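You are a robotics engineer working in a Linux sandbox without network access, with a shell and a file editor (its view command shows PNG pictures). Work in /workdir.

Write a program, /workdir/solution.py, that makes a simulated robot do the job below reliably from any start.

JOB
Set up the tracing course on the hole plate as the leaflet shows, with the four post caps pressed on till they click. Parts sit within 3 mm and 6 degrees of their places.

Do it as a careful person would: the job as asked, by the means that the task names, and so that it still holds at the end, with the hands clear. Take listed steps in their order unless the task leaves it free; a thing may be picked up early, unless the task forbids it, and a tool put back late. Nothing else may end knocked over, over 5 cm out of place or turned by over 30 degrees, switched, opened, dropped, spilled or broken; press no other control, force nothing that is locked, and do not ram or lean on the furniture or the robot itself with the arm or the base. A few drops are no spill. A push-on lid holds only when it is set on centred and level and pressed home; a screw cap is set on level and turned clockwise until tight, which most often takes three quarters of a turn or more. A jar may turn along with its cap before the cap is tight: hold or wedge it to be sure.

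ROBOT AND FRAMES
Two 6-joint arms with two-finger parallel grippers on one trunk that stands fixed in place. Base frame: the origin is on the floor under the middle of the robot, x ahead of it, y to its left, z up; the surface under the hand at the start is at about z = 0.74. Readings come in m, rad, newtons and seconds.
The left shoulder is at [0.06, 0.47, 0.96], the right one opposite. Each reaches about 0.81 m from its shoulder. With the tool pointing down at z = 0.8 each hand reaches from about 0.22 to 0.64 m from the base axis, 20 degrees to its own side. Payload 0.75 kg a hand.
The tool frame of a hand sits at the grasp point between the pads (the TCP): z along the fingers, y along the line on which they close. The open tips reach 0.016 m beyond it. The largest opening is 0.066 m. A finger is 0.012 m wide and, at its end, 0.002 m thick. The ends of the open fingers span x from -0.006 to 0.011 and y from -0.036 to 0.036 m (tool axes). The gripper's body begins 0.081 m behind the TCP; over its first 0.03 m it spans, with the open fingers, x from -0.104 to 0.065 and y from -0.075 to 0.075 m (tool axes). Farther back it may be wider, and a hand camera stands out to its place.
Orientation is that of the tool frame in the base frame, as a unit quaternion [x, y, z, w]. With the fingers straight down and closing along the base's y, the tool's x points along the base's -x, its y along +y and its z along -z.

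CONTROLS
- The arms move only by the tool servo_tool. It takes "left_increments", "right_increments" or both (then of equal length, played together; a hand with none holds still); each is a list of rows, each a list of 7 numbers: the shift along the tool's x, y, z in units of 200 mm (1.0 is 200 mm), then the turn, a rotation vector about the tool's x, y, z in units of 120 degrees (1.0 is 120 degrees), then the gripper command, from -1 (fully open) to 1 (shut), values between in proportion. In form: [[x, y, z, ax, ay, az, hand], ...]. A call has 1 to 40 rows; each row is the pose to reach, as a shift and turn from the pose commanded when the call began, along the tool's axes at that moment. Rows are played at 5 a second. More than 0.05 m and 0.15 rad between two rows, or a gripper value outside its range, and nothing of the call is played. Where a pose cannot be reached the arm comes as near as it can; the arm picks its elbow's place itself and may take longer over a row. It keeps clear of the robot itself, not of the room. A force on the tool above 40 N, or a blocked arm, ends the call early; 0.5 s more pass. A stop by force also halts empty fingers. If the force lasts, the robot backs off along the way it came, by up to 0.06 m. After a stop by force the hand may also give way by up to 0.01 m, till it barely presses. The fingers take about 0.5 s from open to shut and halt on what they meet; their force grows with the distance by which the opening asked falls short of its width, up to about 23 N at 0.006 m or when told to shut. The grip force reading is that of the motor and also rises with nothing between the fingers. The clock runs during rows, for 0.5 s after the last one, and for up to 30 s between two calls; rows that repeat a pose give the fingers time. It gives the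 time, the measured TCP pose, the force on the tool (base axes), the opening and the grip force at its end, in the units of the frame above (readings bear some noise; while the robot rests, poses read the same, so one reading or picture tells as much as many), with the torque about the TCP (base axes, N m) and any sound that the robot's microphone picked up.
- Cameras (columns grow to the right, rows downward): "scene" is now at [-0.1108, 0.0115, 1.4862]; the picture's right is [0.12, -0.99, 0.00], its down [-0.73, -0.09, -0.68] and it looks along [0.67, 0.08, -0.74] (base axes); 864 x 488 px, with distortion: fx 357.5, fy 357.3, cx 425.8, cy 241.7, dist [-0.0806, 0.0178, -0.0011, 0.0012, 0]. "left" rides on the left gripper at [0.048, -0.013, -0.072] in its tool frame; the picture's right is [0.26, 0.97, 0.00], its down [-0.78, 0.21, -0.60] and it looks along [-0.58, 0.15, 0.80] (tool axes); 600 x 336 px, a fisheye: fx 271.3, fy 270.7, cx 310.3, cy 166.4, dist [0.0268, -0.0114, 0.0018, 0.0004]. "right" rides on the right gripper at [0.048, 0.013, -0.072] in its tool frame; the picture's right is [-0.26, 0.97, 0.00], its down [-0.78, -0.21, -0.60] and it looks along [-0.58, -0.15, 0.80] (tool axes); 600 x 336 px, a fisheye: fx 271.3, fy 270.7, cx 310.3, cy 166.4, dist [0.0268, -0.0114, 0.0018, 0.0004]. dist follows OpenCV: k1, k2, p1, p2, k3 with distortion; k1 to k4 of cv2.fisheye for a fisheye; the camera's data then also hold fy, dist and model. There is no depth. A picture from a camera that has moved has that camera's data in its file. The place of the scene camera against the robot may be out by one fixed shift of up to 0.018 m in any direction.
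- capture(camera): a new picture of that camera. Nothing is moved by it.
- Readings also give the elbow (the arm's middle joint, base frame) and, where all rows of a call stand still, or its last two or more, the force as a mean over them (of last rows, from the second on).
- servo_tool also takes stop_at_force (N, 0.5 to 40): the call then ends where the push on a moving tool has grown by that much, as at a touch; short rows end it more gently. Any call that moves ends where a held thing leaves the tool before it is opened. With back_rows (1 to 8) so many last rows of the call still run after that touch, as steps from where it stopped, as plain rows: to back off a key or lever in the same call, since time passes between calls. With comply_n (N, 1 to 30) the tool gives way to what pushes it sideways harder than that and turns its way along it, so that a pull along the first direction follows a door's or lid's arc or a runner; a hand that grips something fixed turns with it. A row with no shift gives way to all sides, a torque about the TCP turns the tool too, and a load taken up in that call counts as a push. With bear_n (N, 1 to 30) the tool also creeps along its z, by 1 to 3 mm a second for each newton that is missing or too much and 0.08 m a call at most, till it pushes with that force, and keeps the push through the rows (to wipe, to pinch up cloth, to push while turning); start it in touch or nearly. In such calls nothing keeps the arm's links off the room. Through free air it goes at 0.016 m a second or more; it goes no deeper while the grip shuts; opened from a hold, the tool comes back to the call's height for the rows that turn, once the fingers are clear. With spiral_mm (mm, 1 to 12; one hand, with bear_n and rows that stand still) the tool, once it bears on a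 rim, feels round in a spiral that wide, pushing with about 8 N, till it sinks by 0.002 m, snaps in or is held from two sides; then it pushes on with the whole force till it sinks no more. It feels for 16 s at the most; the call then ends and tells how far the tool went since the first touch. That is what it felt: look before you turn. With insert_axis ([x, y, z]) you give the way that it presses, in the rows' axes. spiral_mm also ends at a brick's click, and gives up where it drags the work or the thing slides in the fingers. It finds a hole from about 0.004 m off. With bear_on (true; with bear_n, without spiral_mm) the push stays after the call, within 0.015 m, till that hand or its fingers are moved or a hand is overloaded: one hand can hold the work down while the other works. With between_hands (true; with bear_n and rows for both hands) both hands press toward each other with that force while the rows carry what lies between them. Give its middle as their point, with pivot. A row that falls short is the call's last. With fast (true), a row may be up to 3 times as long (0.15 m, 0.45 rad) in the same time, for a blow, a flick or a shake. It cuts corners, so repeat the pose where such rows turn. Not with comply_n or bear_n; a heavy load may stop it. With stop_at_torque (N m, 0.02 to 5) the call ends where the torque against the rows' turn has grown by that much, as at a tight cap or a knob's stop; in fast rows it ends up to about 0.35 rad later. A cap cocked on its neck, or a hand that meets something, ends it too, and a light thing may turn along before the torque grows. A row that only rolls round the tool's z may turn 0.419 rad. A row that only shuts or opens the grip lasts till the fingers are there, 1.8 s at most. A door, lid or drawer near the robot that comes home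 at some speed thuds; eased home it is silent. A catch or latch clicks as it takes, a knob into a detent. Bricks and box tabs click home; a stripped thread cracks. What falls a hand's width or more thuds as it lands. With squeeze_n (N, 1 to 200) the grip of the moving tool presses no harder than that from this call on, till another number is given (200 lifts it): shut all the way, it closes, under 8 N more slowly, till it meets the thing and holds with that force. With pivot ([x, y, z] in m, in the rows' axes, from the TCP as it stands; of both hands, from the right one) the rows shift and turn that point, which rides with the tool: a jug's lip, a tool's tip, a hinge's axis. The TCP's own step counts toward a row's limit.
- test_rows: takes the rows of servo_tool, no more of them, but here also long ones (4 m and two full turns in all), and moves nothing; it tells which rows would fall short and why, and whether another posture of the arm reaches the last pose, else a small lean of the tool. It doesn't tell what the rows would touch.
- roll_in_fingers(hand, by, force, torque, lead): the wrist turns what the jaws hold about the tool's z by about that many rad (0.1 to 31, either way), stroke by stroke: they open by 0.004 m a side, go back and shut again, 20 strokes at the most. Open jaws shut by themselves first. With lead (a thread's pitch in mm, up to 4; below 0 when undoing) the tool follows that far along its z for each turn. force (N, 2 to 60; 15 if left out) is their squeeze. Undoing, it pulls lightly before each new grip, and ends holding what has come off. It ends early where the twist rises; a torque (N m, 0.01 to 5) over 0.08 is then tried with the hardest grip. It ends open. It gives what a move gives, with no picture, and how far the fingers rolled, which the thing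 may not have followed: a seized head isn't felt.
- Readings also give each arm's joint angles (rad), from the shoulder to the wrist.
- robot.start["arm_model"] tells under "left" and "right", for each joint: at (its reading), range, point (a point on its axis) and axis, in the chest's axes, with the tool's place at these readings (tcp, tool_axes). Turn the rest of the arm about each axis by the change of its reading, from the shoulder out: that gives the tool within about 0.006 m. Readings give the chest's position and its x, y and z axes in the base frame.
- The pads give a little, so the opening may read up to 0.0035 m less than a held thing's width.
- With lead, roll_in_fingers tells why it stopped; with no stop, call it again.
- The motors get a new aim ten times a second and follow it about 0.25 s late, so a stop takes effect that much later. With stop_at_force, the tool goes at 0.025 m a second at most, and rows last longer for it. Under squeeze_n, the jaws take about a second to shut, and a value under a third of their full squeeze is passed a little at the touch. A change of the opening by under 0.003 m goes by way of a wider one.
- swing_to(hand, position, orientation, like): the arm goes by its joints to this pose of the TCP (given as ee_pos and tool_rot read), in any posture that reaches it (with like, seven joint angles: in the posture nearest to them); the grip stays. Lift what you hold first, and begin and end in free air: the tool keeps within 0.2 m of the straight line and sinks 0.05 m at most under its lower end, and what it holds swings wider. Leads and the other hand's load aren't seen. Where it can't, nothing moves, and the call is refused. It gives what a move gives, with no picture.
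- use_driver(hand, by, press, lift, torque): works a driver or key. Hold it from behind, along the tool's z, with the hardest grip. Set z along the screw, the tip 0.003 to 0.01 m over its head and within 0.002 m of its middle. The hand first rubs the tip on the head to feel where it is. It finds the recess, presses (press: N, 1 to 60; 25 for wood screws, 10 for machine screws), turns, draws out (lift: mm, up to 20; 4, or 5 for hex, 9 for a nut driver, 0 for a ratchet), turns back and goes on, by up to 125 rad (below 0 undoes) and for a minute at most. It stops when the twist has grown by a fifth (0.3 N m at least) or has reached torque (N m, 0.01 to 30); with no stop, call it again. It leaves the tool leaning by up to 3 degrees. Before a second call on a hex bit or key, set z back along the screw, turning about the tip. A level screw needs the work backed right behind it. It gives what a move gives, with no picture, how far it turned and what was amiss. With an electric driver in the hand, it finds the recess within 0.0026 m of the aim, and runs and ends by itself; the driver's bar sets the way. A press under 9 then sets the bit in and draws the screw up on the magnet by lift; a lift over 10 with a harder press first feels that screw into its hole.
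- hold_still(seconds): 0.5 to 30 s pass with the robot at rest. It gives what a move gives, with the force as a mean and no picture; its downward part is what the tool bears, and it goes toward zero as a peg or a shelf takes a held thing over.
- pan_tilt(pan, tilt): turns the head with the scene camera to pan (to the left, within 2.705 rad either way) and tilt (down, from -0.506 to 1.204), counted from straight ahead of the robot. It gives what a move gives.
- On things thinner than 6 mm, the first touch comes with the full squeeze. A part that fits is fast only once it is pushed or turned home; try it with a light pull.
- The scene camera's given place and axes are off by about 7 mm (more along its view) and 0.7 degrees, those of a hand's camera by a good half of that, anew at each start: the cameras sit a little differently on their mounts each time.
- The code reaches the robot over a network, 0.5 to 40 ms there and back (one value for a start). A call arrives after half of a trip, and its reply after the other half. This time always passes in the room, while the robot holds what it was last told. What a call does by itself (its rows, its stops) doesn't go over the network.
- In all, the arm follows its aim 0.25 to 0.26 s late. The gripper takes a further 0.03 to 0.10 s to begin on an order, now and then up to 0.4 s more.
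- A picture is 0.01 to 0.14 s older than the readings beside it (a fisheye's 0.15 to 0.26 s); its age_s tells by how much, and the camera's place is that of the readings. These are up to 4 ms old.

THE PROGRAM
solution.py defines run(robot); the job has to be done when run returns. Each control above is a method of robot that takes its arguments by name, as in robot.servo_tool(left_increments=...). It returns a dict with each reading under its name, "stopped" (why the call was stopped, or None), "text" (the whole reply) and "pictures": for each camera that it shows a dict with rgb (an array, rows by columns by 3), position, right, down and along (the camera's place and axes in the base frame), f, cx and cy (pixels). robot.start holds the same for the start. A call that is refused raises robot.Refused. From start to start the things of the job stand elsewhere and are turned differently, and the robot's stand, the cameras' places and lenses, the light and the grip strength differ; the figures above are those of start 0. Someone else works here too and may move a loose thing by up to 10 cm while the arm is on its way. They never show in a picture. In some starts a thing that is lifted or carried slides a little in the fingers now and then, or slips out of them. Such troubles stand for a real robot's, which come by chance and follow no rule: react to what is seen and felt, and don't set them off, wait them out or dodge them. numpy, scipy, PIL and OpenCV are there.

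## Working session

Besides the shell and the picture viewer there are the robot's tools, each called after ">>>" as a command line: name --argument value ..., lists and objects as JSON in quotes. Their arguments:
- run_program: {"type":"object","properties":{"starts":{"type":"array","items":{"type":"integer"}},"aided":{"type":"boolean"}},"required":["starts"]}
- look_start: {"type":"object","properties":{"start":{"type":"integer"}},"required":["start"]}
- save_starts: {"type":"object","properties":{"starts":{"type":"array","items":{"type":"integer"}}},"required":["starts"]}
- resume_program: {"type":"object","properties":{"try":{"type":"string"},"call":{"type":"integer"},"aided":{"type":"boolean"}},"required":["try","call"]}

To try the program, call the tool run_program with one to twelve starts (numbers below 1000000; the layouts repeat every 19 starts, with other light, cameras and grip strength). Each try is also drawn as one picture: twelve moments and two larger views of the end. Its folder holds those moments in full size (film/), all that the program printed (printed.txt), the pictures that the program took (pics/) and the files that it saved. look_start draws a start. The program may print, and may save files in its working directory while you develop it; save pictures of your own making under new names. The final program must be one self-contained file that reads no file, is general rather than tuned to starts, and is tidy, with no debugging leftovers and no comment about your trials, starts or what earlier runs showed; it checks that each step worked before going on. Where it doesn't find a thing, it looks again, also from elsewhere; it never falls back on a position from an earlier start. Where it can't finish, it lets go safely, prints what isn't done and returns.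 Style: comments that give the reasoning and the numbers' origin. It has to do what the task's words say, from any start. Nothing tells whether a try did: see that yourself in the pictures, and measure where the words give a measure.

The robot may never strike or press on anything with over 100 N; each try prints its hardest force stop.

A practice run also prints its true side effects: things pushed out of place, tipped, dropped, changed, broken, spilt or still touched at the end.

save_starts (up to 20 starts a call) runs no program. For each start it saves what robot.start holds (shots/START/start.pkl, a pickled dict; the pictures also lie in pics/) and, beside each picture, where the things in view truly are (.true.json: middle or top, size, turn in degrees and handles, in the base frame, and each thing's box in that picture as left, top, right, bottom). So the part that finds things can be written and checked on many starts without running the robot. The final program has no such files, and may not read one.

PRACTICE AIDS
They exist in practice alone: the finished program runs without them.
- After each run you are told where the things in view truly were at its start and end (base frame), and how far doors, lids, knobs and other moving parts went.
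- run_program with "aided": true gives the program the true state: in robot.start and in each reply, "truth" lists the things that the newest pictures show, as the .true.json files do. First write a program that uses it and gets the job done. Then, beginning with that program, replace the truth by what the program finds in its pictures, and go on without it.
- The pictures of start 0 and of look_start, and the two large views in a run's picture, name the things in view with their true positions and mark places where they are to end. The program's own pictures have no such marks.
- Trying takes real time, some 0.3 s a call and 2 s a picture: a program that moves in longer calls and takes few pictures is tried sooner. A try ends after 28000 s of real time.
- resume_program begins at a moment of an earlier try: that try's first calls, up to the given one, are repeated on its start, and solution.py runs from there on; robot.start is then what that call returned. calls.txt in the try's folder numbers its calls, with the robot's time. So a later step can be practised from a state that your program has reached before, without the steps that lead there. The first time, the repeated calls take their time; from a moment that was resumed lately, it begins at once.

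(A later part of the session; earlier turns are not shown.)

```bash
cd /workdir/dev && cat src/35_shapes.py src/40_arm.py 
```

```text
# ---------------------------------------------------------------- shapes

class Shape:
    """A solid made of convex pieces, each given by its corners."""

    def __init__(self, pieces):
        self.pieces = pieces
        self.hulls = [ConvexHull(piece) for piece in pieces]
        faces = [np.unique(hull.equations.round(6), axis=0) for hull in self.hulls]
        self.faces = np.concatenate(faces)
        self.first_faces = np.cumsum([0] + [len(some) for some in faces[:-1]])

    def skin(self, spacing):
        """Points about this far apart along all edges."""
        points = [np.concatenate(self.pieces)]
        for hull in self.hulls:
            ends = hull.points[np.concatenate([hull.simplices[:, pair] for pair in ([0, 1], [1, 2], [0, 2])])]
            shares = np.linspace(0, 1, int(2 * np.ptp(hull.points, axis=0).max() / spacing) + 2)[:, None, None]
            points.append((ends[:, 0] * (1 - shares) + ends[:, 1] * shares).reshape(-1, 3))
        points = np.concatenate(points)
        return points[np.unique(np.round(points / spacing), axis=0, return_index=True)[1]]

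    def distance(self, points):
        """A lower bound of each point's distance from the solid; negative inside."""
        heights = points @ self.faces[:, :3].T + self.faces[:, 3]
        return np.maximum.reduceat(heights, self.first_faces, axis=1).min(axis=1)

    def hides(self, points, eye):
        """Whether the solid stands between each point and the eye."""
        here = points @ self.faces[:, :3].T + self.faces[:, 3] + 0.08 * MM
        rise = (eye - points) @ self.faces[:, :3].T + 1e-12
        enters = np.maximum.reduceat(np.where(rise < 0, -here / rise, 0), self.first_faces, axis=1)
        leaves = np.minimum.reduceat(np.where(rise > 0, -here / rise, 1), self.first_faces, axis=1)
        return (np.maximum(enters, 0) < leaves).any(axis=1)


def lathe(*profiles, count=24):
    """Convex pieces of a round part, each from a profile of (radius, height) pairs in mm."""
    angles = np.linspace(0, 2 * np.pi, count, endpoint=False)
    return [np.concatenate([np.c_[r * np.cos(angles), r * np.sin(angles), np.full(count, z)] for r, z in profile]) * MM
            for profile in profiles]


def ball_profile(radius, height, count=9):
    return [(radius * np.sin(a), height - radius * np.cos(a)) for a in np.linspace(0.2, np.pi - 0.2, count)]


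def slab(length, width, bottom, top, corner):
    """A box with rounded upright edges, in mm."""
    rim = [(sx * (length / 2 - corner + corner * np.cos(a)), sy * (width / 2 - corner + corner * np.sin(a)))
           for sx in (-1, 1) for sy in (-1, 1) for a in np.linspace(0, np.pi / 2, 4)]
    return np.array([(x, y, z) for x, y in rim for z in (bottom, top)]) * MM


def sections(*levels):
    """The corners of a convex piece given by rectangles (x range, y range, z) in mm."""
    return np.array([(a, b, z) for x, y, z in levels for a in x for b in y]) * MM


# The hand in the tool's frame, from pictures that the other hand took of it.
FINGER = [sections(((0.3, 7.7), (0, 1.5), 15.4), ((-15, 14.5), (2.8, 19.5), -22)),
          sections(((-15, 18), (3, 25), -21), ((-19, 23), (3.5, 32), -29), ((-27, 28), (5, 31), -52),
                   ((-19, 19), (7, 30), -75))]
HAND_BODY = [sections(((-24, 24), (-78, 78), -73), ((-24, 24), (-78, 78), -102)),                   # rail
             sections(((20, 60), (-26, 26), -66), ((20, 65), (-26, 26), -94)),                      # camera
             sections(((-104, -85), (-27, 27), -91), ((-111, -36), (-27, 27), -114), ((-95, -36), (-27, 27), -137)),
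             sections(((-40, 30), (-28, 28), -86), ((-40, 30), (-28, 28), -230))]                   # wrist
HAND_CORNERS = np.concatenate(HAND_BODY)
PAD = np.array([3.5, 0, 9.5]) * MM      # middle of the pads


def inward(tool):
    """The shift that takes the hand's body out of the room kept free round the trunk, and off any side wall.

    The bench may stand in a corner, so a hand goes only 0.2 m farther out than its shoulder.
    """
    x, y, z = tool.to_world(HAND_CORNERS).T
    ahead = 0.178 - np.min(x + 2 * np.maximum(z - 0.97, 0))
    return np.array([max(ahead, 0), max(-0.67 - y.min(), 0) + min(0.67 - y.max(), 0), 0])


def within_reach(side, pose):
    """The pose, moved as far as it takes to stay in the room and to keep the elbow a little bent."""
    pose = pose.shifted(inward(pose))
    wrist = pose.p - HAND * pose.R[:, 2] - shoulder(side)
    beyond = np.hypot(*wrist[:2]) - np.sqrt(max(0.602 ** 2 - wrist[2] ** 2, 0))
    return pose.shifted(-max(beyond, 0) * unit(wrist * [1, 1, 0]))


def fingers(gap):
    return [(piece + [0, gap / 2, 0]) * [1, sign, 1] for piece in FINGER for sign in (-1, 1)]


def paint(view, pieces, pose):
    """The pixels that these convex pieces cover."""
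    mask = np.zeros(view.grey.shape, np.uint8)
    for piece in pieces:
        corners = pose.to_world(piece)
        if view.pose.to_local(corners)[:, 2].max() > 0:
            hull = cv2.convexHull(np.clip(view.project(corners), -2000, 2000).astype(np.float32))
            cv2.fillConvexPoly(mask, np.round(hull * 16).astype(np.int32), 1, shift=4)
    return mask


def outline(view, shape, pose, spacing=3.0):
    """Points (part frame) some pixels apart along a shape's visible edges, their pixels and outward normals."""
    eye = pose.to_local(view.pose.p)
    points, tangents = [], []
    for piece in shape.pieces:
        along = unit(piece.mean(axis=0) - eye)
        across = unit(np.cross(along, [0.3, 0.5, 0.81]))
        ahead = (piece - eye) @ np.c_[across, np.cross(along, across), along]
        flat = (ahead[:, :2] / np.maximum(ahead[:, 2:], 1e-3) * view.focal[0]).astype(np.float32)
        ring = cv2.convexHull(flat, returnPoints=False).ravel()
        ring = np.r_[ring, ring[0]]
        marks = np.r_[0, np.cumsum(np.linalg.norm(np.diff(flat[ring], axis=0), axis=1))]
        at = np.arange(spacing / 2, min(marks[-1], 3000), spacing)
        edge = np.searchsorted(marks, at) - 1
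        share = ((at - marks[edge]) / (marks[edge + 1] - marks[edge]))[:, None]
        first, second = piece[ring[edge]], piece[ring[edge + 1]]
        points.append(first * (1 - share) + second * share)
        tangents.append(unit(second - first))
    points, tangents = np.concatenate(points), np.concatenate(tangents)
    visible = ~shape.hides(points, eye)
    points, tangents = points[visible], tangents[visible]
    pixels = view.project(pose.to_world(points))
    run = unit(view.project(pose.to_world(points + 0.1 * MM * tangents)) - pixels)
    return points, pixels, np.c_[run[:, 1], -run[:, 0]]


# ---------------------------------------------------------------- one arm

OPEN = 0.066
COMPLIANCE = np.array([0.36, 0.27, 0.1, 0.5, 0.5, 0.5]) * DEG       # of each joint, per N m


class Mishap(Exception):
    """Something is not as it was believed to be; the bench has to be looked over again."""


def gravity_load(side, q):
    """Torque of the arm's own weight on each joint (N m), for links of about 0.8 kg."""
    elbow, wrist, axes, tool = joint_frames(side, q)
    base = shoulder(side)
    weights = np.array([0.7 * elbow + 0.3 * base, 0.55 * wrist + 0.45 * elbow, (wrist + tool.p) / 2])
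    force = -9.81 * np.outer([0.8, 0.75, 0.85], UP)
    return np.array([axes[j] @ np.cross(weights[first:] - pivot, force[first:]).sum(axis=0) for j, (first, pivot)
                     in enumerate([(0, base), (0, base), (1, elbow), (2, wrist), (2, wrist), (2, wrist)])])


class Calibration:
    """What lies between an arm's motor readings and the true place of its tool and camera."""

    # Joint zeros (the tool is 2 to 6 degrees from its reading), the camera's shift and turn on
    # its mount (4 mm, 0.4 degrees), and the give of shoulder, elbow and wrist per N m of load.
    SPREAD = np.r_[np.array([1.5, 1.0, 1.0, 3, 3, 3]) * DEG, [4 * MM] * 3, [0.4 * DEG] * 3,
                   np.array([0.05, 0.15, 0.3]) * DEG]

    def __init__(self, side, x=None):
        self.side = side
        self.x = np.zeros(len(self.SPREAD)) if x is None else x
        s = SIDES[side]
        axes = np.array([[-0.26 * s, 0.97, 0], [-0.78, -0.21 * s, -0.6], [-0.58, -0.15 * s, 0.8]]).T
        self.mount = Pose([0.048, 0.013 * s, -0.072], Rotation.from_matrix(axes).as_matrix()).nudged(self.x[6:12])

    def bend(self, load):
        """True minus read joint angles."""
        give = self.x[[12, 12, 13, 14, 14, 14]]
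        return self.x[:6] + give * (load - [0, 8.0, 3.5, 0, 0, 0])

    def tool(self, q, load=None):
        return forward(self.side, q + self.bend(gravity_load(self.side, q) if load is None else load))

    def motors(self, pose):
        """The readings at which the tool truly has this pose, or None."""
        q = inverse(self.side, pose)
        return None if q is None else q - self.bend(gravity_load(self.side, q))


class Arm:
    """One arm, moved in true poses. It keeps track of the pose last commanded, to which rows refer."""

    def __init__(self, robot, side):
        self.robot, self.side = robot, side
        self.cal = Calibration(side)
        self.opening = OPEN                 # the opening last asked for
        self.way = np.zeros(6)              # the direction in which each joint was last driven
        self.stray = np.zeros(6)            # what each joint is expected to lag beyond the usual
        self.yaw_slack = 2 * DEG            # how well fine steps have to keep the tool's heading
        self.load = np.zeros((0, 3))        # points on what the hand holds, in the tool's frame
        self.parked = False
        self.clicked = False                # a click was heard since this was last cleared
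        self.white = None
        self.take(robot.start)
        self.commanded = self.read_pose()

    def read_pose(self):
        return Pose(self.reply[self.side + '_ee_pos'],
                    Rotation.from_quat(self.reply[self.side + '_tool_rot']).as_matrix())

    def take(self, reply):
        """Notes a reply. Joint angles come in steps of 1 mrad, so the finer TCP reading refines them."""
        self.reply = reply
        self.clicked |= bool(re.search('heard:.*(snap|click)', reply['text']))
        q = np.delete(reply[self.side + '_joint angles'], 2)
        read, model = self.read_pose(), forward(self.side, q)
        weight = 1 / np.repeat([0.12 * MM, 0.0008], 3)
        system = np.vstack([jacobian(self.side, q) * weight[:, None], np.eye(6) / 0.0005])
        gap = np.r_[read.p - model.p, vec_of(read.R @ model.R.T)] * weight
        self.q = q + np.linalg.lstsq(system, np.r_[gap, np.zeros(6)], rcond=None)[0]

    @property
    def tool(self):
        return self.cal.tool(self.q)

    @property
    def gap(self):
        return self.reply[self.side + '_opening']

    def lag(self, q, way):
        """Reading minus command of joints that are driven in the direction way (0: left at rest).

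        The joints sag and have friction, both growing with their load. The figures were measured
        by stepping each joint to and fro; a nearly straight elbow shows less friction.
        """
        load = gravity_load(self.side, q)
        sag = np.array([0, 0.15 * load[1], 0.17 * load[2], 0.28 * load[3], 0.03 + 0.3 * load[4], 0])
        bent = np.clip((q[2] - 0.5) / 0.8, 0.2, 1)
        friction = np.array([0.25, 0.095 * load[1], 0.12 * load[2] * bent, 0.1, 0.1, 0.35])
        return (sag - way * friction) * DEG

    def extra_lag(self):
        return self.q - inverse(self.side, self.commanded) - self.lag(self.q, self.way)

    def drive(self, poses, opening=None):
        """Plays commanded poses as rows. A stop, a lost load or a row that falls short raises Mishap."""
        self.opening = self.opening if opening is None else opening
        grip = float(np.clip(1 - 2 * self.opening / OPEN, -1, 1))
        for first in range(0, len(poses), 40):
            steps = [self.commanded.inv() * pose for pose in poses[first:first + 40]]
            rows = [[*map(float, step.p / 0.2), *map(float, vec_of(step.R) / (120 * DEG)), grip] for step in steps]
            self.take(self.robot.servo_tool(**{self.side + '_increments': rows}))
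            self.commanded = poses[first:first + 40][-1]
            if self.reply['stopped']:
                self.commanded = self.read_pose()
                raise Mishap(f"the {self.side} arm was stopped: {self.reply['stopped']}")
            if 'out of reach' in self.reply['text']:
                self.commanded = forward(self.side, self.q - self.lag(self.q, self.way))
                raise Mishap(f'the {self.side} arm fell short')

    def command(self, joints, opening=None):
        """Commands these joint angles one after the other, in rows within the robot's limits."""
        poses, last = [], self.commanded
        for q in joints:
            pose = forward(self.side, np.clip(q, JOINT_LOW + 0.002, JOINT_HIGH - 0.002))
            step = last.inv() * pose
            count = int(max(np.linalg.norm(step.p) / 0.048, np.linalg.norm(vec_of(step.R)) / 0.145)) + 1
            poses += [last.towards(pose, (k + 1) / count) for k in range(count)]
            last = pose
        self.drive(poses, opening)

    def follow(self, joints, opening=None):
        """Drives through these motor angles, each command led by the lag its joint will have."""
        commands, at = [], self.q
        for q in joints:
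            self.way = np.where(np.abs(q - at) > 0.04 * DEG, np.sign(q - at), 0)
            at = np.where(self.way != 0, q, at)
            commands.append(q - self.lag(q, self.way))
        self.command(commands, opening)

    def motors(self, pose):
        q = self.cal.motors(within_reach(self.side, pose))
        if q is None:
            raise Mishap(f'a pose is beyond the {self.side} arm')
        return q

    def line(self, goal, step=0.03):
        """Moves the tool straight to a true pose; it arrives within a few millimetres."""
        start = self.tool
        count = int(max(np.linalg.norm(goal.p - start.p) / step,
                        np.linalg.norm(vec_of(start.R.T @ goal.R)) / 0.1)) + 1
        self.follow([self.motors(start.towards(goal, (k + 1) / count)) for k in range(count)])

    def miss(self, goal, point):
        """The shift of a point of the tool, and the turn, that are still wanting to a goal (base axes)."""
        tool = self.tool
        return np.r_[goal.to_world(point) - tool.to_world(point), vec_of(goal.R @ tool.R.T)]

    def bearing(self):
        """The force (N) with which a tool that is being let down bears, by how the shoulder is held back."""
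        return (self.extra_lag() - self.stray)[1] / (COMPLIANCE[1] * jacobian(self.side, self.q)[2, 1])

    def nudge(self, goal, point, drop, force=0.0, stir=0.0):
        """One fine step: a point of the tool goes down by drop and sideways to its place at the goal.

        Waist and elbow stick and slip by millimetres, so they are left to rest on their friction.
        The shoulder gives the height and only ever goes down, so its friction stays the same. The
        wrist has almost none and does the steering, at a third of a degree of tilt per millimetre.
        force is what the tool bears already; the wrist gives way under it. With stir, the wrist
        circles the point that far on the way, which shakes a hole's rim off the tip of a stem.
        """
        care = np.array([0.2 * MM, 0.2 * MM, 0.5 * MM, 1.5 * DEG, 1.5 * DEG, self.yaw_slack])
        slopes = jacobian(self.side, self.q + self.cal.x[:6], self.tool.to_world(point))
        miss = self.miss(goal, point)
        step = np.zeros(6)
        miss[2] = -drop
        if drop > 0:
            step[1] = max(np.linalg.lstsq(slopes[:, [1, 3, 4, 5]] / care[:, None], miss / care, rcond=None)[0][0], 0)
        rest = [0, 1, 3, 4, 5]
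        left = miss - slopes[:, 1] * step[1] * (force < 2)
        step[3:] = np.linalg.lstsq(slopes[rest, 3:] / care[rest, None], left[rest] / care[rest], rcond=None)[0]
        was = self.lag(self.q, self.way)
        self.way = np.where(np.abs(step) > 0.04 * DEG, np.sign(step), 0)
        self.way[1] = 1 if drop > 0 else 0.3
        lag = self.lag(self.q, self.way)
        command = inverse(self.side, self.commanded) + step - (lag - was)
        command[3:] = (self.q + step - lag - self.stray - COMPLIANCE * slopes[2] * force)[3:]
        share = np.linspace(0, 1, 25 if stir else 2)[1:, None]
        rows = command - step * (1 - share)
        # Three turns of 1.6 s, slow enough for motors that are 0.25 s late. Where the fingers lean,
        # a swing that way would also go up and down, so it is cut short.
        turns = np.exp(6j * np.pi * share) * stir * np.minimum(6 * np.minimum(share, 1 - share), 1)
        axes = self.tool.R
        circle = turns.real * axes[:, 1] + turns.imag * axes[:, 0] / (1 + 5 * abs(axes[2, 0]))
        rows[:, 3:] += circle[:, :2] @ np.linalg.pinv(slopes[[0, 1, 5], 3:])[:, :2].T
        self.command(rows)

    def settle(self, goal, point, slack):
        """Brings a point of the tool, in free air, to within slack of its place at the goal, from above.

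        Every call lands about a millimetre off, and 0.6 of that error recurs in the next one.
        Friction swallows two steps at the most, so after three the tool has touched down, with about 4 N.
        It is then lifted and brought to rest just above that height, and True is returned.
        """
        touched, stuck = False, 0
        for _ in range(3):
            miss = self.miss(goal, point)
            close = np.hypot(*miss[:2]) <= 3 * MM and np.linalg.norm(miss[3:]) <= 2.5 * DEG
            if not (close and -12 * MM < miss[2] < 2 * slack):
                if miss[2] > -11 * MM:
                    self.line(goal.shifted(13 * MM * UP), 0.01)
                self.line(goal.shifted(6 * MM * UP), 0.01)
            for _ in range(6):
                self.stray = 0.6 * self.extra_lag()
                miss = self.miss(goal, point)
                if miss[2] > 2 * slack:
                    break
                low_enough = miss[2] > -1.2 * slack
                if low_enough and np.hypot(*miss[:2]) < slack and abs(miss[5]) < 1.3 * self.yaw_slack:
                    return touched
                self.nudge(goal, point, 0 if low_enough else max(-miss[2] - 1 * MM, 0.8 * MM))
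                stuck = 0 if low_enough or self.miss(goal, point)[2] - miss[2] > 0.45 * MM else stuck + 1
                if stuck == 3:
                    goal, touched, stuck = goal.shifted(-miss[2] * UP), True, 0
                    self.line(goal.shifted(14 * MM * UP), 0.01)
                    break
        return touched

    def lower(self, goal, point, force, step, stir=0.0):
        """Lets the tool down in steps till it is at the goal, a click is heard or it stands with this force."""
        bearing = 0.0
        for _ in range(30):
            left = -self.miss(goal, point)[2]
            if left < 0.5 * MM or self.clicked:
                break
            self.nudge(goal, point, step if bearing > 2 else min(left, step), max(bearing, 0), stir * (bearing > 2.5))
            self.stray[3:] *= 0.6
            bearing = self.bearing()
            if bearing > force and left + self.miss(goal, point)[2] < 1.2 * MM or bearing > force + 6:
                break

    def relax(self):
        """Takes the strain off all joints, so that the hand does not jump when the fingers open."""
        self.way[:] = 0
        self.command([self.q - self.lag(self.q, self.way) - self.stray * [0, 1, 0, 1, 1, 0]])

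    def lowest(self, tool):
        return tool.to_world(np.r_[hand_skin(self.gap), self.load])[:, 2].min()

    def raised(self, tool, height):
        """The pose, lifted till hand and load are above that height."""
        return tool.shifted(max(0.0, height - self.lowest(tool)) * UP)

    def backed_off(self, tool, height):
        """The pose, drawn back along the fingers till hand and load are above that height."""
        return tool.shifted(max(0.0, height - self.lowest(tool)) * tool.R[:, 2] / tool.R[2, 2])

    def travel(self, goal, height, opening=None):
        """Rises to that height and goes by the joints to the goal, or as near above it as that allows."""
        self.parked = False
        if self.lowest(self.tool) < height - 8 * MM:
            self.line(self.raised(self.tool, height), 0.02)
        start, end = self.q, self.motors(self.raised(goal, height))
        count = int(np.max(np.abs(end - start) / [0.06, 0.06, 0.08, 0.12, 0.12, 0.12])) + 1
        joints = [start + (end - start) * (k + 1) / count for k in range(count)]
        for q in joints:
            while self.lowest(forward(self.side, q + self.cal.x[:6])) < height - 5 * MM:
                q[1] -= 0.005
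        self.follow(joints, opening)

    def swing(self, goal):
        """A move by the robot's own planner; it also pins the commanded pose down anew."""
        q = self.motors(goal)
        self.way = np.sign(q - self.q)
        q = q - self.lag(q, self.way)
        pose = forward(self.side, q)
        self.take(self.robot.swing_to(hand=self.side, position=pose.p.tolist(), like=np.insert(q, 2, 0).tolist(),
                                      orientation=Rotation.from_matrix(pose.R).as_quat().tolist()))
        self.commanded = self.read_pose() if self.reply['stopped'] else pose

    def park(self, height):
        """Out of the other arm's way and of the head camera's view."""
        if not self.parked:
            home = Pose([0.33, -0.48 * SIDES[self.side], 1.03], tool_axes(0, 0))
            if self.tool.p[2] < 0.95:
                self.travel(home.shifted(-0.02 * UP), height)
            self.swing(home)
            self.parked = True

    def set_opening(self, opening):
        self.drive([self.commanded], opening)

    def look(self):
        """A picture from the hand, fingers masked out. It is up to 0.26 s old, so the arm rests first."""
        self.take(self.robot.hold_still(seconds=0.5))
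        picture = self.robot.capture(camera=self.side)['pictures'][self.side]
        if self.white is None:
            self.white = white_of(picture)
        view = View(picture, self.tool * self.cal.mount, self.white)
        view.free[cv2.dilate(paint(view, fingers(self.gap), self.tool), disc(4)) > 0] = 0
        return view
```

```bash
cd /workdir/dev && cat src/45_calib.py src/52_parts.py src/55_fit.py src/60_bench.py 
```

```text
# ---------------------------------------------------------------- calibration on the plate

def calibrate(arms, plate, sightings):
    """Fits both arms' calibrations and the plate's place to all holes seen; returns the plate.

    A sighting is (side, motor angles, camera pose in the plate's frame). Play in the gears leaves about
    0.1 degrees per joint unexplained, so each picture counts as one camera pose that good.
    """
    size = len(Calibration.SPREAD)
    sides = list(arms)
    loads = [gravity_load(side, q) for side, q, _ in sightings]
    error = np.repeat([0.45 * MM, 0.12 * DEG], 3)

    def unpack(x):
        cals = {side: Calibration(side, x[k * size:(k + 1) * size] * Calibration.SPREAD)
                for k, side in enumerate(sides)}
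        return cals, plate.nudged(np.r_[x[-3:-1] * 0.05, 0, 0, 0, x[-1] * 0.1])

    def residuals(x):
        cals, moved = unpack(x)
        parts = [x]
        for (side, q, camera), load in zip(sightings, loads):
            model, seen = cals[side].tool(q, load) * cals[side].mount, moved * camera
            parts.append(np.r_[model.p - seen.p, cv2.Rodrigues(model.R @ seen.R.T)[0].ravel()] / error)
        return np.concatenate(parts)

    start = np.r_[np.concatenate([arms[side].cal.x / Calibration.SPREAD for side in sides]), 0, 0, 0]
    cals, plate = unpack(least_squares(residuals, start, loss='soft_l1', f_scale=2.5, max_nfev=15).x)
    for side in sides:
        arms[side].cal = cals[side]
    return plate


# ---------------------------------------------------------------- the parts and the leaflet
# Sizes are in mm and were measured on close-up pictures. A part's frame has its origin in the
# middle of its underside, z up and, for a contour, x along the bar.

class Kind:
    """One sort of part. It has its colour up to the height tinted, most of it about the height middle.

    holds lists where the pads may take it, as (x, height, width there, dislike).
    """

    def __init__(self, name, family, pieces, colour, tinted, middle, width, holds):
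        self.name, self.family, self.colour, self.holds = name, family, colour, holds
        self.tinted, self.middle, self.width = tinted * MM, middle * MM, width * MM
        self.shape = Shape(pieces)
        self.skin = self.shape.skin(4 * MM)
        self.height = self.skin[:, 2].max()
        self.pegged = family in ('pin', 'post')
        self.ends = np.outer([-1, 1] if family == 'contour' else [0], [HOLE_SPAN, 0, 0])    # its peg or holes
        # In a hole the peg does not show.
        self.seated_shape = Shape(pieces[1:]) if self.pegged else self.shape


def heights(width, *best_first):
    return [(0, height, width, 0.12 * rank) for rank, height in enumerate(best_first)]


def thin_ends(*stem):
    """Holds at the peg or the stem, for a part that has fallen between others."""
    return [(0, height, 8, LAST_RESORT) for height in (6, *stem)]


def pin(name, colour, tinted, middle, *head, stem=()):
    body = [(9.3, 14), (9.9, 14.6), (9.9, 27.4), (9.3, 28)]
    holds = heights(20, 23, 25.5, 21, 27.5) + thin_ends(*stem)
    return Kind(name, 'pin', lathe(PEG_PROFILE, body, *head), colour, tinted, middle, 20, holds)


def contour(name, colour, half_wire):
    """A bar with a hole near each end and a 5 mm wire, symmetric about the middle, on two collars."""
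    path = np.array(half_wire + [(-x, z) for x, z in half_wire[-2::-1]])
    knots = [lathe(ball_profile(2.5, z, 4), count=8)[0] + [x * MM, 0, 0] for x, z in path]
    marks = [lathe(profile, count=16)[0] + [side * x * MM, 0, 0] for side in (-1, 1)
             for x, profile in ((60, [(4.5, 8), (4.5, 8.05)]), (35.5, [(4.3, 8), (4.3, 10)]))]
    wire = [np.concatenate(pair) for pair in zip(knots, knots[1:])]
    # The deeper the fingers reach past the bar and the nearer its middle, the safer it hangs.
    holds = [(x, height, 22, dislike + (x / 25) ** 2) for x in (0, -10, 10, -20, 20)
             for height, dislike in ((1.5, 0), (4, 0.3), (7.5, 1))]
    return Kind(name, 'contour', [slab(142, 22, 0, 8, 7)] + marks + wire, colour, 8.02, 4, 22, holds)


LAST_RESORT = 20            # a dislike above the cost of any usual way of handling a part
PEG = 14 * MM               # length of the 8 mm peg under each pin and post
HOLE_SPAN = 60 * MM         # from a contour's middle to each of its holes
STEM_TOP = 58 * MM          # of a post above the plate; its shoulder is at 30 mm
PEG_PROFILE = [(3, 0), (4, 1), (4, 14)]
START_CONE = pin('start cone', 'green', 58, 27, [(9, 28), (0.6, 58)])
FINISH_CONE = pin('finish cone', 'red', 58, 27, [(9, 28), (0.6, 58)])
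BALL = pin('gauge ball', 'black', 28.1, 19, [(3, 28), (3, 47)], ball_profile(10, 56))
TEACH = pin('teach point', 'brass', 70, 26, [(3.9, 28), (3.9, 53), (0.3, 70)], stem=(38, 48))
POST = Kind('post', 'post', lathe(PEG_PROFILE, [(8.4, 14), (9, 14.6), (9, 43.4), (8.4, 44)],
                                  [(4, 44), (4, 69.5), (3.2, 71.3), (2, 72)]), 'polished steel', 72, 32, 18,
            heights(18, 33, 38, 27) + thin_ends(53, 64))
ZIGZAG = contour('zigzag contour', 'black', [(35.5, 10), (35.5, 52), (32, 58), (15, 32), (0, 62)])
WAVE = contour('wave contour', 'blue', [(35.5, 10), (35, 32), (30, 52), (22, 59.5), (13, 50), (0, 33)])
ARCH = contour('arch contour', 'red', [(35.5, 10), (35.5, 35), (32, 50), (24, 61), (13, 67.5), (0, 69.5)])
RING = Kind('ring', 'ring', lathe([(9.9, 0), (9.9, 8)], [(4.5, 8), (4.5, 8.05)]), 'steel', 8.02, 4, 20,
            heights(20, 7.8))
CAP = Kind('cap', 'cap', lathe([(8.9, 0), (8.9, 14), (6.5, 18)]), 'orange', 18, 9, 18, heights(18, 10, 12, 14))


class Step:
    """One part's place: its holes and the height of its underside above the plate."""

    def __init__(self, kind, holes, height):
        self.kind, self.holes, self.height = kind, holes.split(), height * MM
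        self.name = f"{kind.name} at {'-'.join(self.holes)}"


# The leaflet in its order. Like parts that follow each other are in one of its pictures.
COURSE = [Step(START_CONE, 'A2', -14), Step(FINISH_CONE, 'F3', -14), Step(BALL, 'D3', -14), Step(TEACH, 'C2', -14),
          *[Step(POST, hole, -14) for hole in ('B1', 'E1', 'B4', 'E4')],
          Step(ZIGZAG, 'B4 E4', 30), Step(WAVE, 'B1 E1', 30), Step(ARCH, 'B1 B4', 38),
          *[Step(RING, hole, 38) for hole in ('E1', 'E4')],
          *[Step(CAP, hole, 47) for hole in ('B1', 'E1', 'B4', 'E4')]]

PLATE_SIZE = np.array([0.25, 0.18])
BOARD_SIZE = np.array([0.25, 0.21])
BOARD = Shape([slab(*BOARD_SIZE / MM, -22, 0, 5)])


class Part:
    def __init__(self, kind, pose):
        self.kind, self.pose = kind, pose
        self.step = None            # the step of the leaflet that it has been put in place for

    @property
    def middle(self):
        return self.pose.to_world(self.kind.middle * UP)


def is_upright(pose):
    return pose.R[2, 2] > 0.9


def is_level(pose, within=3.5 * DEG):
    return pose.R[2, 2] > np.cos(within)


def shape_at(kind, pose):
    """What shows of a part at this pose."""
    in_hole = abs(pose.p[2] - (DECK_Z - PEG)) < 4 * MM and is_upright(pose)
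    return kind.seated_shape if in_hole else kind.shape


# ---------------------------------------------------------------- fitting a shape to pictures

def edge_strength(view, pixels, normals):
    """Relative change of colour per pixel across a line with these normals."""
    change = sample(view.slope_x, pixels) * normals[..., :1] + sample(view.slope_y, pixels) * normals[..., 1:]
    return np.sqrt(np.sum(change ** 2, axis=-1))


def find_edges(view, pixels, normals, reach):
    """For each point of an outline: how far out along its normal the edge lies, and a weight."""
    steps = np.linspace(-reach, reach, int(8 * reach) + 1)
    strength = edge_strength(view, pixels[:, None] + steps[:, None] * normals[:, None], normals[:, None])
    is_peak = (strength[:, 1:-1] >= strength[:, :-2]) & (strength[:, 1:-1] > strength[:, 2:])
    merit = is_peak * np.sqrt(strength[:, 1:-1]) * np.exp(-(steps[1:-1] / reach) ** 2)
    best, rows = merit.argmax(axis=1) + 1, np.arange(len(pixels))
    before, peak, after = (strength[rows, best + k] for k in (-1, 0, 1))
    finer = np.clip(0.5 * (after - before) / np.maximum(2 * peak - before - after, 1e-9), -0.5, 0.5)
    weight = (merit.max(axis=1) > 0) * peak ** 2 / (peak ** 2 + 0.03 ** 2)
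    return steps[best] + finer * (steps[1] - steps[0]), weight


def fit_shape(views, shape, start, spread, reaches=(4, 3, 2, 1.5)):
    """Moves a shape onto its edges in the views; returns its pose and the share of its outline found.

    spread gives the uncertainty of start: three shifts and three turns along the part's own axes.
    """
    x, found = np.zeros(6), 0.0

    def place(values):
        return start * Pose().nudged(values * spread)

    for reach in reaches:
        slopes, gaps, weights = [], [], []
        for view in views:
            points, pixels, normals = outline(view, shape, place(x))
            seen = view.shows(pixels)
            points, pixels, normals = points[seen], pixels[seen], normals[seen]
            gap, weight = find_edges(view, pixels, normals, reach)
            moved = [view.project(place(x + 0.01 * e).to_world(points)) - pixels for e in np.eye(6)]
            slopes.append(np.sum(np.array(moved) * normals, axis=2).T / 0.01)
            gaps.append(gap)
            weights.append(weight)
        slope, gap, weight = map(np.concatenate, (slopes, gaps, weights))
        if len(gap) < 6:
            return start, 0.0
        step = np.zeros(6)
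        for width in (reach, reach / 2, reach / 4, reach / 4):
            trust = weight / (1 + ((gap - slope @ step) / width) ** 2) ** 2 / 0.8 ** 2
            step = np.linalg.solve((slope.T * trust) @ slope + np.eye(6), (slope.T * trust) @ gap - x)
        x = x + step
        found = np.mean(weight * (np.abs(gap - slope @ step) < 0.8))
    return place(x), found


def likeness(view, kind, pose, shifts):
    """How well (0 to 1) a part fits a picture at each of these shifts, and the share of it that is in view.

    Most of the score is for edges that run along its outline; edges that cross it count against it,
    so clutter scores nothing. The rest is for its colour inside and not outside. A true part has over
    0.25 of its colour just inside the outline; an outline with less than 0.2 loses most of its score.
    """
    size = view.focal[0] * kind.width / np.linalg.norm(pose.p - view.pose.p)
    points, _, normals = outline(view, shape_at(kind, pose), pose, max(2.0, size / 6))
    pixels = view.project(pose.to_world(points)[None] + shifts[:, None])
    seen = view.shows(pixels)
    across, along = (edge_strength(view, pixels, way[None]) ** 2 for way in (normals, normals[:, ::-1] * [1, -1]))
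    sharp = (across - along) / (across + along + 0.012 ** 2)        # 0.012: about the pictures' grain
    edges = np.sum(seen * sharp, axis=1) / (seen.sum(axis=1) + 3)
    tinted = seen & (points[:, 2] <= kind.tinted)
    inside, outside = (sample(view.colour(kind.colour), pixels + normals * step * max(1.5, size / 12))
                       for step in (-1, 1))
    # Steel looks like the table and the plate, so in front of those only its edges speak for it.
    colour = inside * (1 - (1 - np.maximum(sharp, 0) if 'steel' in kind.colour else 0.8) * outside)
    count = tinted.sum(axis=1) + 3
    edges *= np.minimum(0.4 + 3 * (np.sum(tinted * inside, axis=1) + 0.6) / count, 1)
    return 0.65 * edges + 0.35 * np.sum(tinted * colour, axis=1) / count, seen.mean(axis=1)


# ---------------------------------------------------------------- the bench and the room on it

# What stands 8 mm proud of the boards, in a board's frame (x away from the robot): the blocks
# under the contours and the pegs for the rings on one, the pegs for the caps on the other.
CONTOUR_RACK = np.array([(x + along, y + across, 8) for x in (-21, 34, 89) for y in (-42, 42)
                         for along in range(-16, 17, 4) for across in (-4, 4)]
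                        + [(-88 + a, y + b, 8) for y in (-35, 35) for a in (-2, 2) for b in (-2, 2)]) * MM
CAP_RACK = np.array([(-80 + a, y + b, 8) for y in (-75, -25, 25, 75) for a in (-2, 2) for b in (-2, 2)]) * MM


def on_deck(decks, points, margin=0.0):
    """Whether points lie over the plate or a board; a deck is (pose, size)."""
    over = np.zeros(np.shape(points)[:-1], bool)
    for pose, size in decks:
        over |= np.all(np.abs(pose.to_local(points)[..., :2]) < size / 2 + margin, axis=-1)
    return over


class Bench:
    """Where everything is, as far as we know."""

    def __init__(self, plate):
        self.plate, self.boards = plate, []
        self.front = np.inf             # x of the table's front edge
        self.back = np.inf              # x of the foot of the leaflet, at the least
        self.racks = np.zeros((0, 3))
        self.parts = []

    @property
    def decks(self):
        return [(self.plate, PLATE_SIZE)] + [(board, BOARD_SIZE) for board in self.boards]

    def complete(self):
        """Adds what follows from the parts' places: which rack is on which board, and the free depth."""
        caps = np.array([part.pose.p for part in self.parts if part.kind in (POST, CAP)]).reshape(-1, 3)
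        self.racks = self.racks[:0]
        for board in self.boards:
            has_caps = on_deck([(board, BOARD_SIZE)], caps).any()
            self.racks = np.r_[self.racks, board.to_world(CAP_RACK if has_caps else CONTOUR_RACK)]
        depths = [pose.p[0] + np.abs(pose.R[0, :2]) @ size / 2 for pose, size in self.decks]
        self.back = max(depths + [part.middle[0] + 0.02 for part in self.parts])

    def place(self, step):
        """The pose that a step of the leaflet asks for."""
        holes = np.array([HOLES[name] for name in step.holes])
        return self.plate * Pose(holes.mean(axis=0) + step.height * UP, rot_z(heading(holes[-1] - holes[0])))

    def on_plate(self, pose):
        return bool(on_deck(self.decks[:1], pose.p)) and pose.p[2] > DECK_Z - PEG - 4 * MM

    def move_plate(self, plate):
        """The plate was seen elsewhere; what stands on it has gone along."""
        plate = Pose([*plate.p[:2], DECK_Z], rot_z(heading(plate.R[:, 0])))
        change = plate * self.plate.inv()
        for part in self.parts:
            if self.on_plate(part.pose):
                part.pose = change * part.pose
        self.plate = plate

    def socket(self, kind, pose):
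        """How deep a part at this pose stands in a hole or on a board's peg."""
        if not is_upright(pose) or not on_deck(self.decks, pose.p):
            return 0.0
        if kind.pegged:
            return PEG * (pose.p[2] < DECK_Z - PEG / 2)
        if self.on_plate(pose):
            return max(DECK_Z + STEM_TOP - pose.p[2], 0) * (pose.p[2] > DECK_Z + 0.025)
        on_peg = np.linalg.norm(self.racks[:, :2] - pose.p[:2], axis=1).min(initial=1) < 6 * MM
        return 8 * MM * (on_peg and kind.family != 'contour')

    def on_stems(self, kind, pose):
        return not kind.pegged and self.on_plate(pose) and self.socket(kind, pose) > 0

    def at_rest(self, part):
        """A part's pose without the few millimetres by which a fit may have it sunk or floating."""
        sunk = self.socket(part.kind, part.pose) * part.kind.pegged
        gap = self.ground(part.middle) - sunk - part.pose.to_world(part.kind.skin)[:, 2].min()
        return part.pose.shifted(gap * (-3 * MM < gap < 8 * MM) * UP)

    def assembly(self, frame):
        """The parts put in place within 0.14 m of a frame, as one shape in that frame; None if there are none."""
        near = [part for part in self.parts if part.step and np.linalg.norm(part.pose.p - frame.p) < 0.14]
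        pieces = [(frame.inv() * part.pose).to_world(piece) for part in near for piece in part.kind.seated_shape.pieces]
        return Shape(pieces) if pieces else None

    def points(self, without=None):
        """Points all over everything that stands on the table and the decks."""
        return np.concatenate([self.racks, self.plate.to_world(NAME_BAR)]
                              + [part.pose.to_world(part.kind.skin) for part in self.parts if part is not without])

    def safe_height(self):
        """Above this nothing is in the way; a contour on its board, the tallest loose thing, ends at 0.842."""
        return max(0.842, self.points()[:, 2].max()) + 0.018

    def ground(self, points, margin=0.0):
        return np.where(on_deck(self.decks, points, margin), DECK_Z, TABLE_Z)

    def is_buried(self, kind, pose):
        """Whether a pose has a part deeper in the table or a deck than a fit's error explains."""
        skin = pose.to_world(kind.skin)
        return np.max(self.ground(skin, -6 * MM) - skin[:, 2]) > 7 * MM + self.socket(kind, pose)


FINGER_SHAPE, BODY_SHAPE = Shape(FINGER), Shape(HAND_BODY)
FINGER_SKIN, BODY_SKIN = FINGER_SHAPE.skin(6 * MM), BODY_SHAPE.skin(15 * MM)


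def hand_skin(gap):
    return np.concatenate([BODY_SKIN] + [(FINGER_SKIN + [0, gap / 2, 0]) * [1, sign, 1] for sign in (-1, 1)])


def tightness(bench, points, tool, gap):
    """How near the hand comes to the points or the ground: 0 with room to spare, inf if it may touch.

    The fingers are placed by sight to about a millimetre, and the body's outline is known to
    about 3 mm; the cost is 1 at twice that. Only the fingertips may skim the ground.
    """
    local = tool.to_local(points)
    local = local[(np.abs(local[:, 1]) < 0.1) & (np.abs(local[:, 0] + 0.025) < 0.11) & (local[:, 2] < 0.03)]
    folded = np.c_[local[:, 0], np.abs(local[:, 1]) - gap / 2, local[:, 2]]
    hand = tool.to_world(hand_skin(gap))
    above = hand[:, 2] - bench.ground(hand, 3 * MM)
    body = hand[:len(BODY_SKIN)]
    finger_room = FINGER_SHAPE.distance(folded[np.abs(folded[:, 0]) < 0.045]).min(initial=1) / MM
    body_room = min(BODY_SHAPE.distance(local[local[:, 2] < -0.05]).min(initial=1), above[:len(body)].min(),
                    np.min(bench.back + 0.6 * (body[:, 2] - TABLE_Z) - body[:, 0])) / (3 * MM)  # the leaflet leans back
    if finger_room < 0.7 or body_room < 0.5 or above.min() < 0.6 * MM:
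        return np.inf
    return np.exp(0.9 * (2 - finger_room)) + np.exp(1.2 * (2 - body_room))
```

```bash
cd /workdir/dev && cat src/65_plan.py src/90_run.py
```

```text
# ---------------------------------------------------------------- planning grips and ways

LEG_COST = 2.0          # of one pick and place, on the scale of the costs below


def strain(cal, tool):
    """How awkward a pose is for an arm; inf where it cannot be held and moved about with care.

    A nearly straight elbow or wrist turns small steps of the tool into big ones of the joints.
    """
    q = inverse(cal.side, tool)
    if q is None or inward(tool).any():
        return np.inf
    q = q - cal.x[:6]
    if not (-0.3 < q[1] < 1.213 and q[2] > 0.52 and abs(q[3]) < 1.9 and 0.25 < q[4] < 2.1 and abs(q[5]) < 2.9):
        return np.inf
    return 0.15 * q[3] ** 2 + 0.08 * q[5] ** 2 + 25 * max(0.8 - q[2], 0) ** 2 + np.exp((q[1] - 1.2) / 0.02)


class Grip:
    """One way to hold a part: the pads' middle at its point pad, where it has this width.

    The hand is tilted about the line on which the jaws close, towards the heading turn in the part's frame.
    That line is level with the part upright or, with on_edge, with the part fallen on its side.
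    """

    def __init__(self, cost, pad, width, tilt, turn, on_edge):
        self.cost, self.pad, self.width, self.tilt = cost, pad, width, tilt
        self.on_wire = bool(width < 7 * MM)
        axes = rot_vec([-90 * DEG * on_edge, 0, 0]) @ tool_axes(turn, tilt)
        self.pose = Pose(pad - axes @ PAD, axes)        # of the tool in the part's frame

    def entry(self, tool):
        """Where the open hand comes down to a tool pose from. To a leg it slants in under the bend of the wire."""
        return tool.shifted(0.015 * UP - 0.025 * self.on_wire * tool.R[:, 2] * [1, 1, 0])

    def fouls(self, kind):
        """Whether the shut fingers touch the part anywhere but near their pads, which would twist it."""
        local = self.pose.to_local(kind.skin[np.linalg.norm(kind.skin - self.pad, axis=1) > 0.016])
        return FINGER_SHAPE.distance(np.c_[local[:, 0], np.abs(local[:, 1]) - 2 * MM, local[:, 2]]).min() < 0.7 * MM

    def resembles(self, other):
        change = self.pose.inv() * other.pose
        return np.linalg.norm(vec_of(change.R)) < 12 * DEG and np.linalg.norm(change.p) < 12 * MM


def grips_of(kind):
    """Some tilt shows the camera a part's lower end; much tilt reaches farther or stands up a lying part."""
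    def grip(x, height, width, dislike, tilt, turn=0, on_edge=False):
        cost = min(((tilt - (20 if kind.pegged else 10)) / 40) ** 2, 1.7) + dislike
        return Grip(cost, np.array([x, 2 * on_edge, height]) * MM, width * MM, tilt * DEG, turn * DEG, on_edge)

    if kind.family != 'contour':
        tilts = np.r_[np.arange(-130, 131, 10), np.arange(-55, 56, 10), 47.5, 52.5]
        return [grip(*hold, tilt) for tilt in tilts for hold in kind.holds]
    bar = [grip(*hold, tilt) for tilt in range(-40, 51, 5) for hold in kind.holds]
    # A leg of the wire can be taken from any side. That serves where the bar is hemmed in, lies across
    # the arm's reach or has fallen over. With the camera above the bar's middle, neither hole shows.
    legs = [grip(35.5, height, 5, dislike + 0.3 * np.cos(turn * DEG), tilt, turn) for turn in range(0, 360, 15)
            for height, dislike, tilts in ((21, 1.6, range(0, 51, 10)), (27, 1.9, (35, 45, 55))) for tilt in tilts]
    for leg in legs:
        leg.cost += 1.5 * leg.fouls(kind)
    # Taken by its edge, a fallen bar can be lifted out from between other things and laid down in the open.
    edge = [grip(x, 4, 8, 1.5 + (x / 30) ** 2, tilt, turn, True)
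            for x in (0, -10, 10, -20, 20) for tilt in range(-45, 46, 15) for turn in (0, 180)]
    return bar + legs + edge


class Station:
    """A pose at which a part may be picked up or put down, and how each arm can hold it there."""

    def __init__(self, planner, pose, risk=0.0):
        self.planner, self.pose, self.risk = planner, pose, risk
        self.tried = {}
        kind = planner.kind
        self.on_stems = planner.bench.on_stems(kind, pose)
        self.rises = [0, planner.bench.socket(kind, pose)] if self.on_stems else [0]
        self.others = planner.points[np.linalg.norm(planner.points - pose.p, axis=1) < 0.26]
        self.points = np.r_[self.others, pose.to_world(kind.skin)]
        if kind.family == 'contour':
            self.spins = [0, np.pi]
        elif abs(pose.R[2, 2]) > 0.9:
            self.spins = np.arange(0, 360, 10) * DEG
        else:       # lying: the jaws close level
            self.spins = heading(pose.R[2]) + np.array([0, np.pi])

    def hold(self, side, number):
        """The cheapest way for an arm to use this grip here: (cost, spun pose of the part, opening)."""
        if (side, number) not in self.tried:
            planner, best = self.planner, (np.inf, None, None)
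            grip = planner.grips[number]
            spun = [self.pose * Pose(R=rot_z(spin)) for spin in self.spins]
            costs = [max(strain(planner.cals[side], pose.shifted(rise * UP) * grip.pose) for rise in self.rises)
                     if (pose.R @ grip.pose.R)[2, 2] < -0.55 else np.inf for pose in spun]
            for k in np.argsort(costs):
                if costs[k] >= best[0] - 0.15:
                    break
                for wider, dislike in ((14 * MM, 0), (9 * MM, 0.3)):
                    cost = costs[k] + dislike + self.crowding(side, spun[k] * grip.pose, grip, grip.width + wider)
                    if cost < best[0]:
                        best = (cost, spun[k], grip.width + wider)
                    if cost < costs[k] + 0.4:
                        break
            self.tried[side, number] = best
        return self.tried[side, number]

    def crowding(self, side, tool, grip, opening):
        """Cost of coming down to the tool's pose, closing and lifting; inf if the hand would touch anything."""
        if abs(inward(tool.shifted(0.1 * tool.R[:, 2] / tool.R[2, 2]))[1]) > 0.02:
            return np.inf           # the first look, from farther back along the fingers, would be at the wall
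        entry = grip.entry(tool)
        stages = [(tool.shifted(rise * UP), self.points, opening) for rise in (0, 0.013)]
        stages += [(tool.shifted(rise * UP), self.others, grip.width) for rise in (0, 0.03)]
        stages += [(entry.shifted(rise * UP), self.points, opening) for rise in (0.02, 0.045) + (0,) * grip.on_wire]
        worst = 0.0
        for pose, points, gap in stages:
            if worst < np.inf:
                worst = max(worst, tightness(self.planner.bench, points, within_reach(side, pose), gap))
        return worst


class Leg:
    """One pick and place. source and target are the part's poses, spun so that the grip fits both."""

    def __init__(self, cost, side=None, grip=None, source=None, target=None, openings=None):
        self.cost, self.side, self.grip = cost, side, grip
        self.source, self.target, self.openings = source, target, openings


class Planner:
    """Finds how a part gets to a pose: in one go, or put down on the way for another arm or grip."""

    def __init__(self, bench, cals, part, failed=()):
        self.bench, self.cals, self.part, self.kind = bench, cals, part, part.kind
        self.failed = failed        # legs that went wrong with this kind of part
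        self.points = bench.points(without=part)
        self.grips = sorted(grips_of(part.kind), key=lambda grip: grip.cost)

    def leg(self, source, target, limit=np.inf):
        best = Leg(np.inf)
        for number, grip in enumerate(self.grips):
            if grip.cost + LEG_COST + target.risk >= min(best.cost - 0.1, limit):
                break
            for side in self.cals:
                cost = grip.cost + LEG_COST + target.risk
                cost += 2.8 * (grip.on_wire and target.on_stems)        # a stem's tip easily swings a bar held so
                cost += 0.7 * sum(leg.side == side and leg.grip.resembles(grip) for leg in self.failed)
                first, second = (target, source) if (side, number) in target.tried else (source, target)
                if cost + first.hold(side, number)[0] < best.cost:
                    second.hold(side, number)
                    pick, put = source.hold(side, number), target.hold(side, number)
                    if cost + pick[0] + put[0] < best.cost:
                        best = Leg(cost + pick[0] + put[0], side, grip, pick[1], put[1], (pick[2], put[2]))
        return best

    def room_at(self, pose):
        """Level distance between the part at this pose and the nearest other thing."""
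        skin = pose.to_world(self.kind.skin)[:, :2]
        return cKDTree(skin).query(self.points[:, :2])[0].min()

    def on_table(self, resting, yaws):
        """Up to 40 unlike poses on the bare table, handiest first. The table runs on past both boards."""
        bench, skin, chosen = self.bench, self.kind.skin[::5], []
        sides = [pose.p[1] for pose, _ in bench.decks]
        spots = level_grid((bench.front + 0.025, 0.55), (min(sides) - 0.2, max(sides) + 0.2), TABLE_Z, 0.02)
        for spot in sorted(spots.reshape(-1, 3), key=lambda at: abs(at[1] - bench.plate.p[1] / 2) + abs(at[0] - 0.33)):
            for pose in (Pose(spot, rot_z(yaw * DEG)) * resting for yaw in yaws):
                points = pose.to_world(skin)
                bare = points[:, 0].min() > bench.front + 0.015 and not on_deck(bench.decks, points, 0.014).any()
                if bare and all(np.linalg.norm(pose.p - other.p) > 0.05 or np.trace(pose.R.T @ other.R) < 2.95
                                for other in chosen):
                    chosen.append(pose)
            if len(chosen) >= 40:
                break
        return chosen

    def stops(self):
        """Free places to put the part down on the way, each with the risk of doing so."""
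        bench, kind = self.bench, self.kind
        if kind.pegged:
            taken = {name for step in COURSE for name in step.holes}
            spots = [Pose(hole - PEG * UP) for name, hole in HOLES.items() if name not in taken]
        elif kind.family == 'contour':
            spots = []
        else:       # between the holes
            spots = [Pose(spot) for spot in level_grid((-0.08, 0.1), (-0.04, 0.06), 0, 0.04).reshape(-1, 3)]
        stops = [(bench.plate * spot, 0.0) for spot in spots]
        if kind.family == 'contour':
            stops += [(pose, 0.3) for pose in self.on_table(Pose(), (90, 70, 110, 50, 130, 25, 155, 0))]
        elif not kind.pegged:
            stops += [(pose, 0.3) for pose in self.on_table(Pose(), [0])]
        if not is_upright(self.part.pose):      # laid down again, in the open or the other way round
            lying = resting_poses(kind, (0, 0), 0, True)[0]
            stops += [(pose, 1.5) for pose in self.on_table(lying, range(0, 360, 45))]
        rooms = [self.room_at(pose) for pose, _ in stops]
        return [Station(self, pose, risk + np.exp(-room / 0.012))
                for (pose, risk), room in zip(stops, rooms) if room > 0.01]

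    def route(self, goal, most=3):
        """The cheapest legs to the goal, or None."""
        source, target = Station(self, self.bench.at_rest(self.part)), Station(self, goal)
        best = [self.leg(source, target)]

        def total(legs):
            return sum(leg.cost for leg in legs)

        if most > 1 and total(best) > 2 * LEG_COST + 0.5:
            stops = self.stops()
            firsts = [self.leg(source, stop, total(best) - LEG_COST) for stop in stops]
            for stop, first in sorted(zip(stops, firsts), key=lambda entry: entry[1].cost):
                if first.cost + LEG_COST < total(best):
                    best = min(best, [first, self.leg(stop, target, total(best) - first.cost)], key=total)
            if most > 2 and total(best) > LAST_RESORT:
                lasts = [self.leg(stop, target) for stop in stops]
                pairs = [(first.cost + last.cost + other.risk, k, n) for k, first in enumerate(firsts)
                         for n, (last, other) in enumerate(zip(lasts, stops)) if k != n]
                for least, k, n in sorted(pairs):
                    if least + LEG_COST + 1 >= total(best):
                        break
                    best = min(best, [firsts[k], self.leg(stops[k], stops[n]), lasts[n]], key=total)
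        return best if total(best) < np.inf else None


# ---------------------------------------------------------------- the job

class Job(Lookout):
    def __init__(self, robot):
        super().__init__(robot)
        self.failed = []            # (kind, leg) of what went wrong; the planner shies away from the like

    def open_steps(self):
        done = [part.step for part in self.bench.parts] if self.bench else []
        return [step for step in COURSE if step not in done]

    def next_move(self):
        """The part, step and legs to go on with. Of like steps the farthest comes first, while there is room."""
        bench, steps = self.bench, self.open_steps()
        kind = steps[0].kind
        steps = sorted((step for step in steps if step.kind is kind),
                       key=lambda step: -min(np.linalg.norm(bench.place(step).p - shoulder(side)) for side in SIDES))
        parts = [part for part in bench.parts if part.kind is kind and part.step is None]
        if not parts:
            raise Mishap(f'no {kind.name} is to be seen')
        parts.sort(key=lambda part: (not bench.on_plate(part.pose), np.linalg.norm(part.pose.p - bench.plate.p)))
        # One that is at its place already, though not home, stays there.
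        pairs = [(part, step) for step in steps for part in parts
                 if np.linalg.norm((part.pose.p - bench.place(step).p)[:2]) < 0.012]
        cals = {side: arm.cal for side, arm in self.arms.items()}
        failed = [leg for what, leg in self.failed if what is kind]
        for part, step in pairs + [(part, steps[0]) for part in parts]:
            legs = Planner(bench, cals, part, failed).route(bench.place(step))
            if legs:
                return part, step, legs
        # Its pose may have been misjudged, so it is sought anew.
        bench.parts = [part for part in bench.parts if part not in parts]
        raise Mishap(f'there is no way to bring the {steps[0].name}')

    def work(self):
        """Takes one part one leg further."""
        part, step, legs = self.next_move()
        carry = Carry(self, part, legs[0], step if len(legs) == 1 else None)
        try:
            carry.run()
        except Exception:
            self.failed.append((part.kind, legs[0]))
            carry.give_up()
            raise

    def review(self):
        """A last look: a part that is missing from its place and lies elsewhere has to be put in again."""
        bench, survey = self.bench, self.survey()
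        for part in [part for part in bench.parts if part.kind is not POST]:        # the caps vouch for the posts
            if refine(survey.views, part.kind, part.pose, np.repeat([1 * MM, 0], 3))[1] < SEEN:
                others = [other for other in bench.parts if other is not part]
                for stray in survey.find(part.kind, others, 1):
                    if np.linalg.norm((stray.middle - part.middle)[:2]) > 0.02:
                        part.pose, part.step = stray.pose, None
                        raise Mishap(f'the {part.kind.name} has left its place')


def run(robot):
    job = Job(robot)
    # After each mishap the bench is looked over anew, each time from slightly different places.
    shifts = itertools.cycle(np.array([(0, 0, 0), (0.03, 0.05, -0.03), (-0.03, -0.05, -0.03), (0.02, -0.1, 0.02)]))
    futile = 0                      # mishaps since the last step that was done
    for shift in itertools.islice(shifts, 25):
        left = len(job.open_steps())
        try:
            job.use(None)
            if job.bench is None:
                job.calibrate()
            job.survey(shift, futile > 0)
            for _ in range(4 * len(COURSE)):
                if job.open_steps():
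                    job.work()
            job.review()
            break
        except Exception as trouble:
            print('Looking again:', trouble)
        futile = futile + 1 if len(job.open_steps()) >= left else 0
        if futile == 8:
            break
    try:
        job.use(None)
    except (Mishap, robot.Refused) as trouble:
        print('The hands are not parked:', trouble)
    left = [step.name for step in job.open_steps()]
    print('Not done: ' + ', '.join(left) if left else 'The course is set up.')
```

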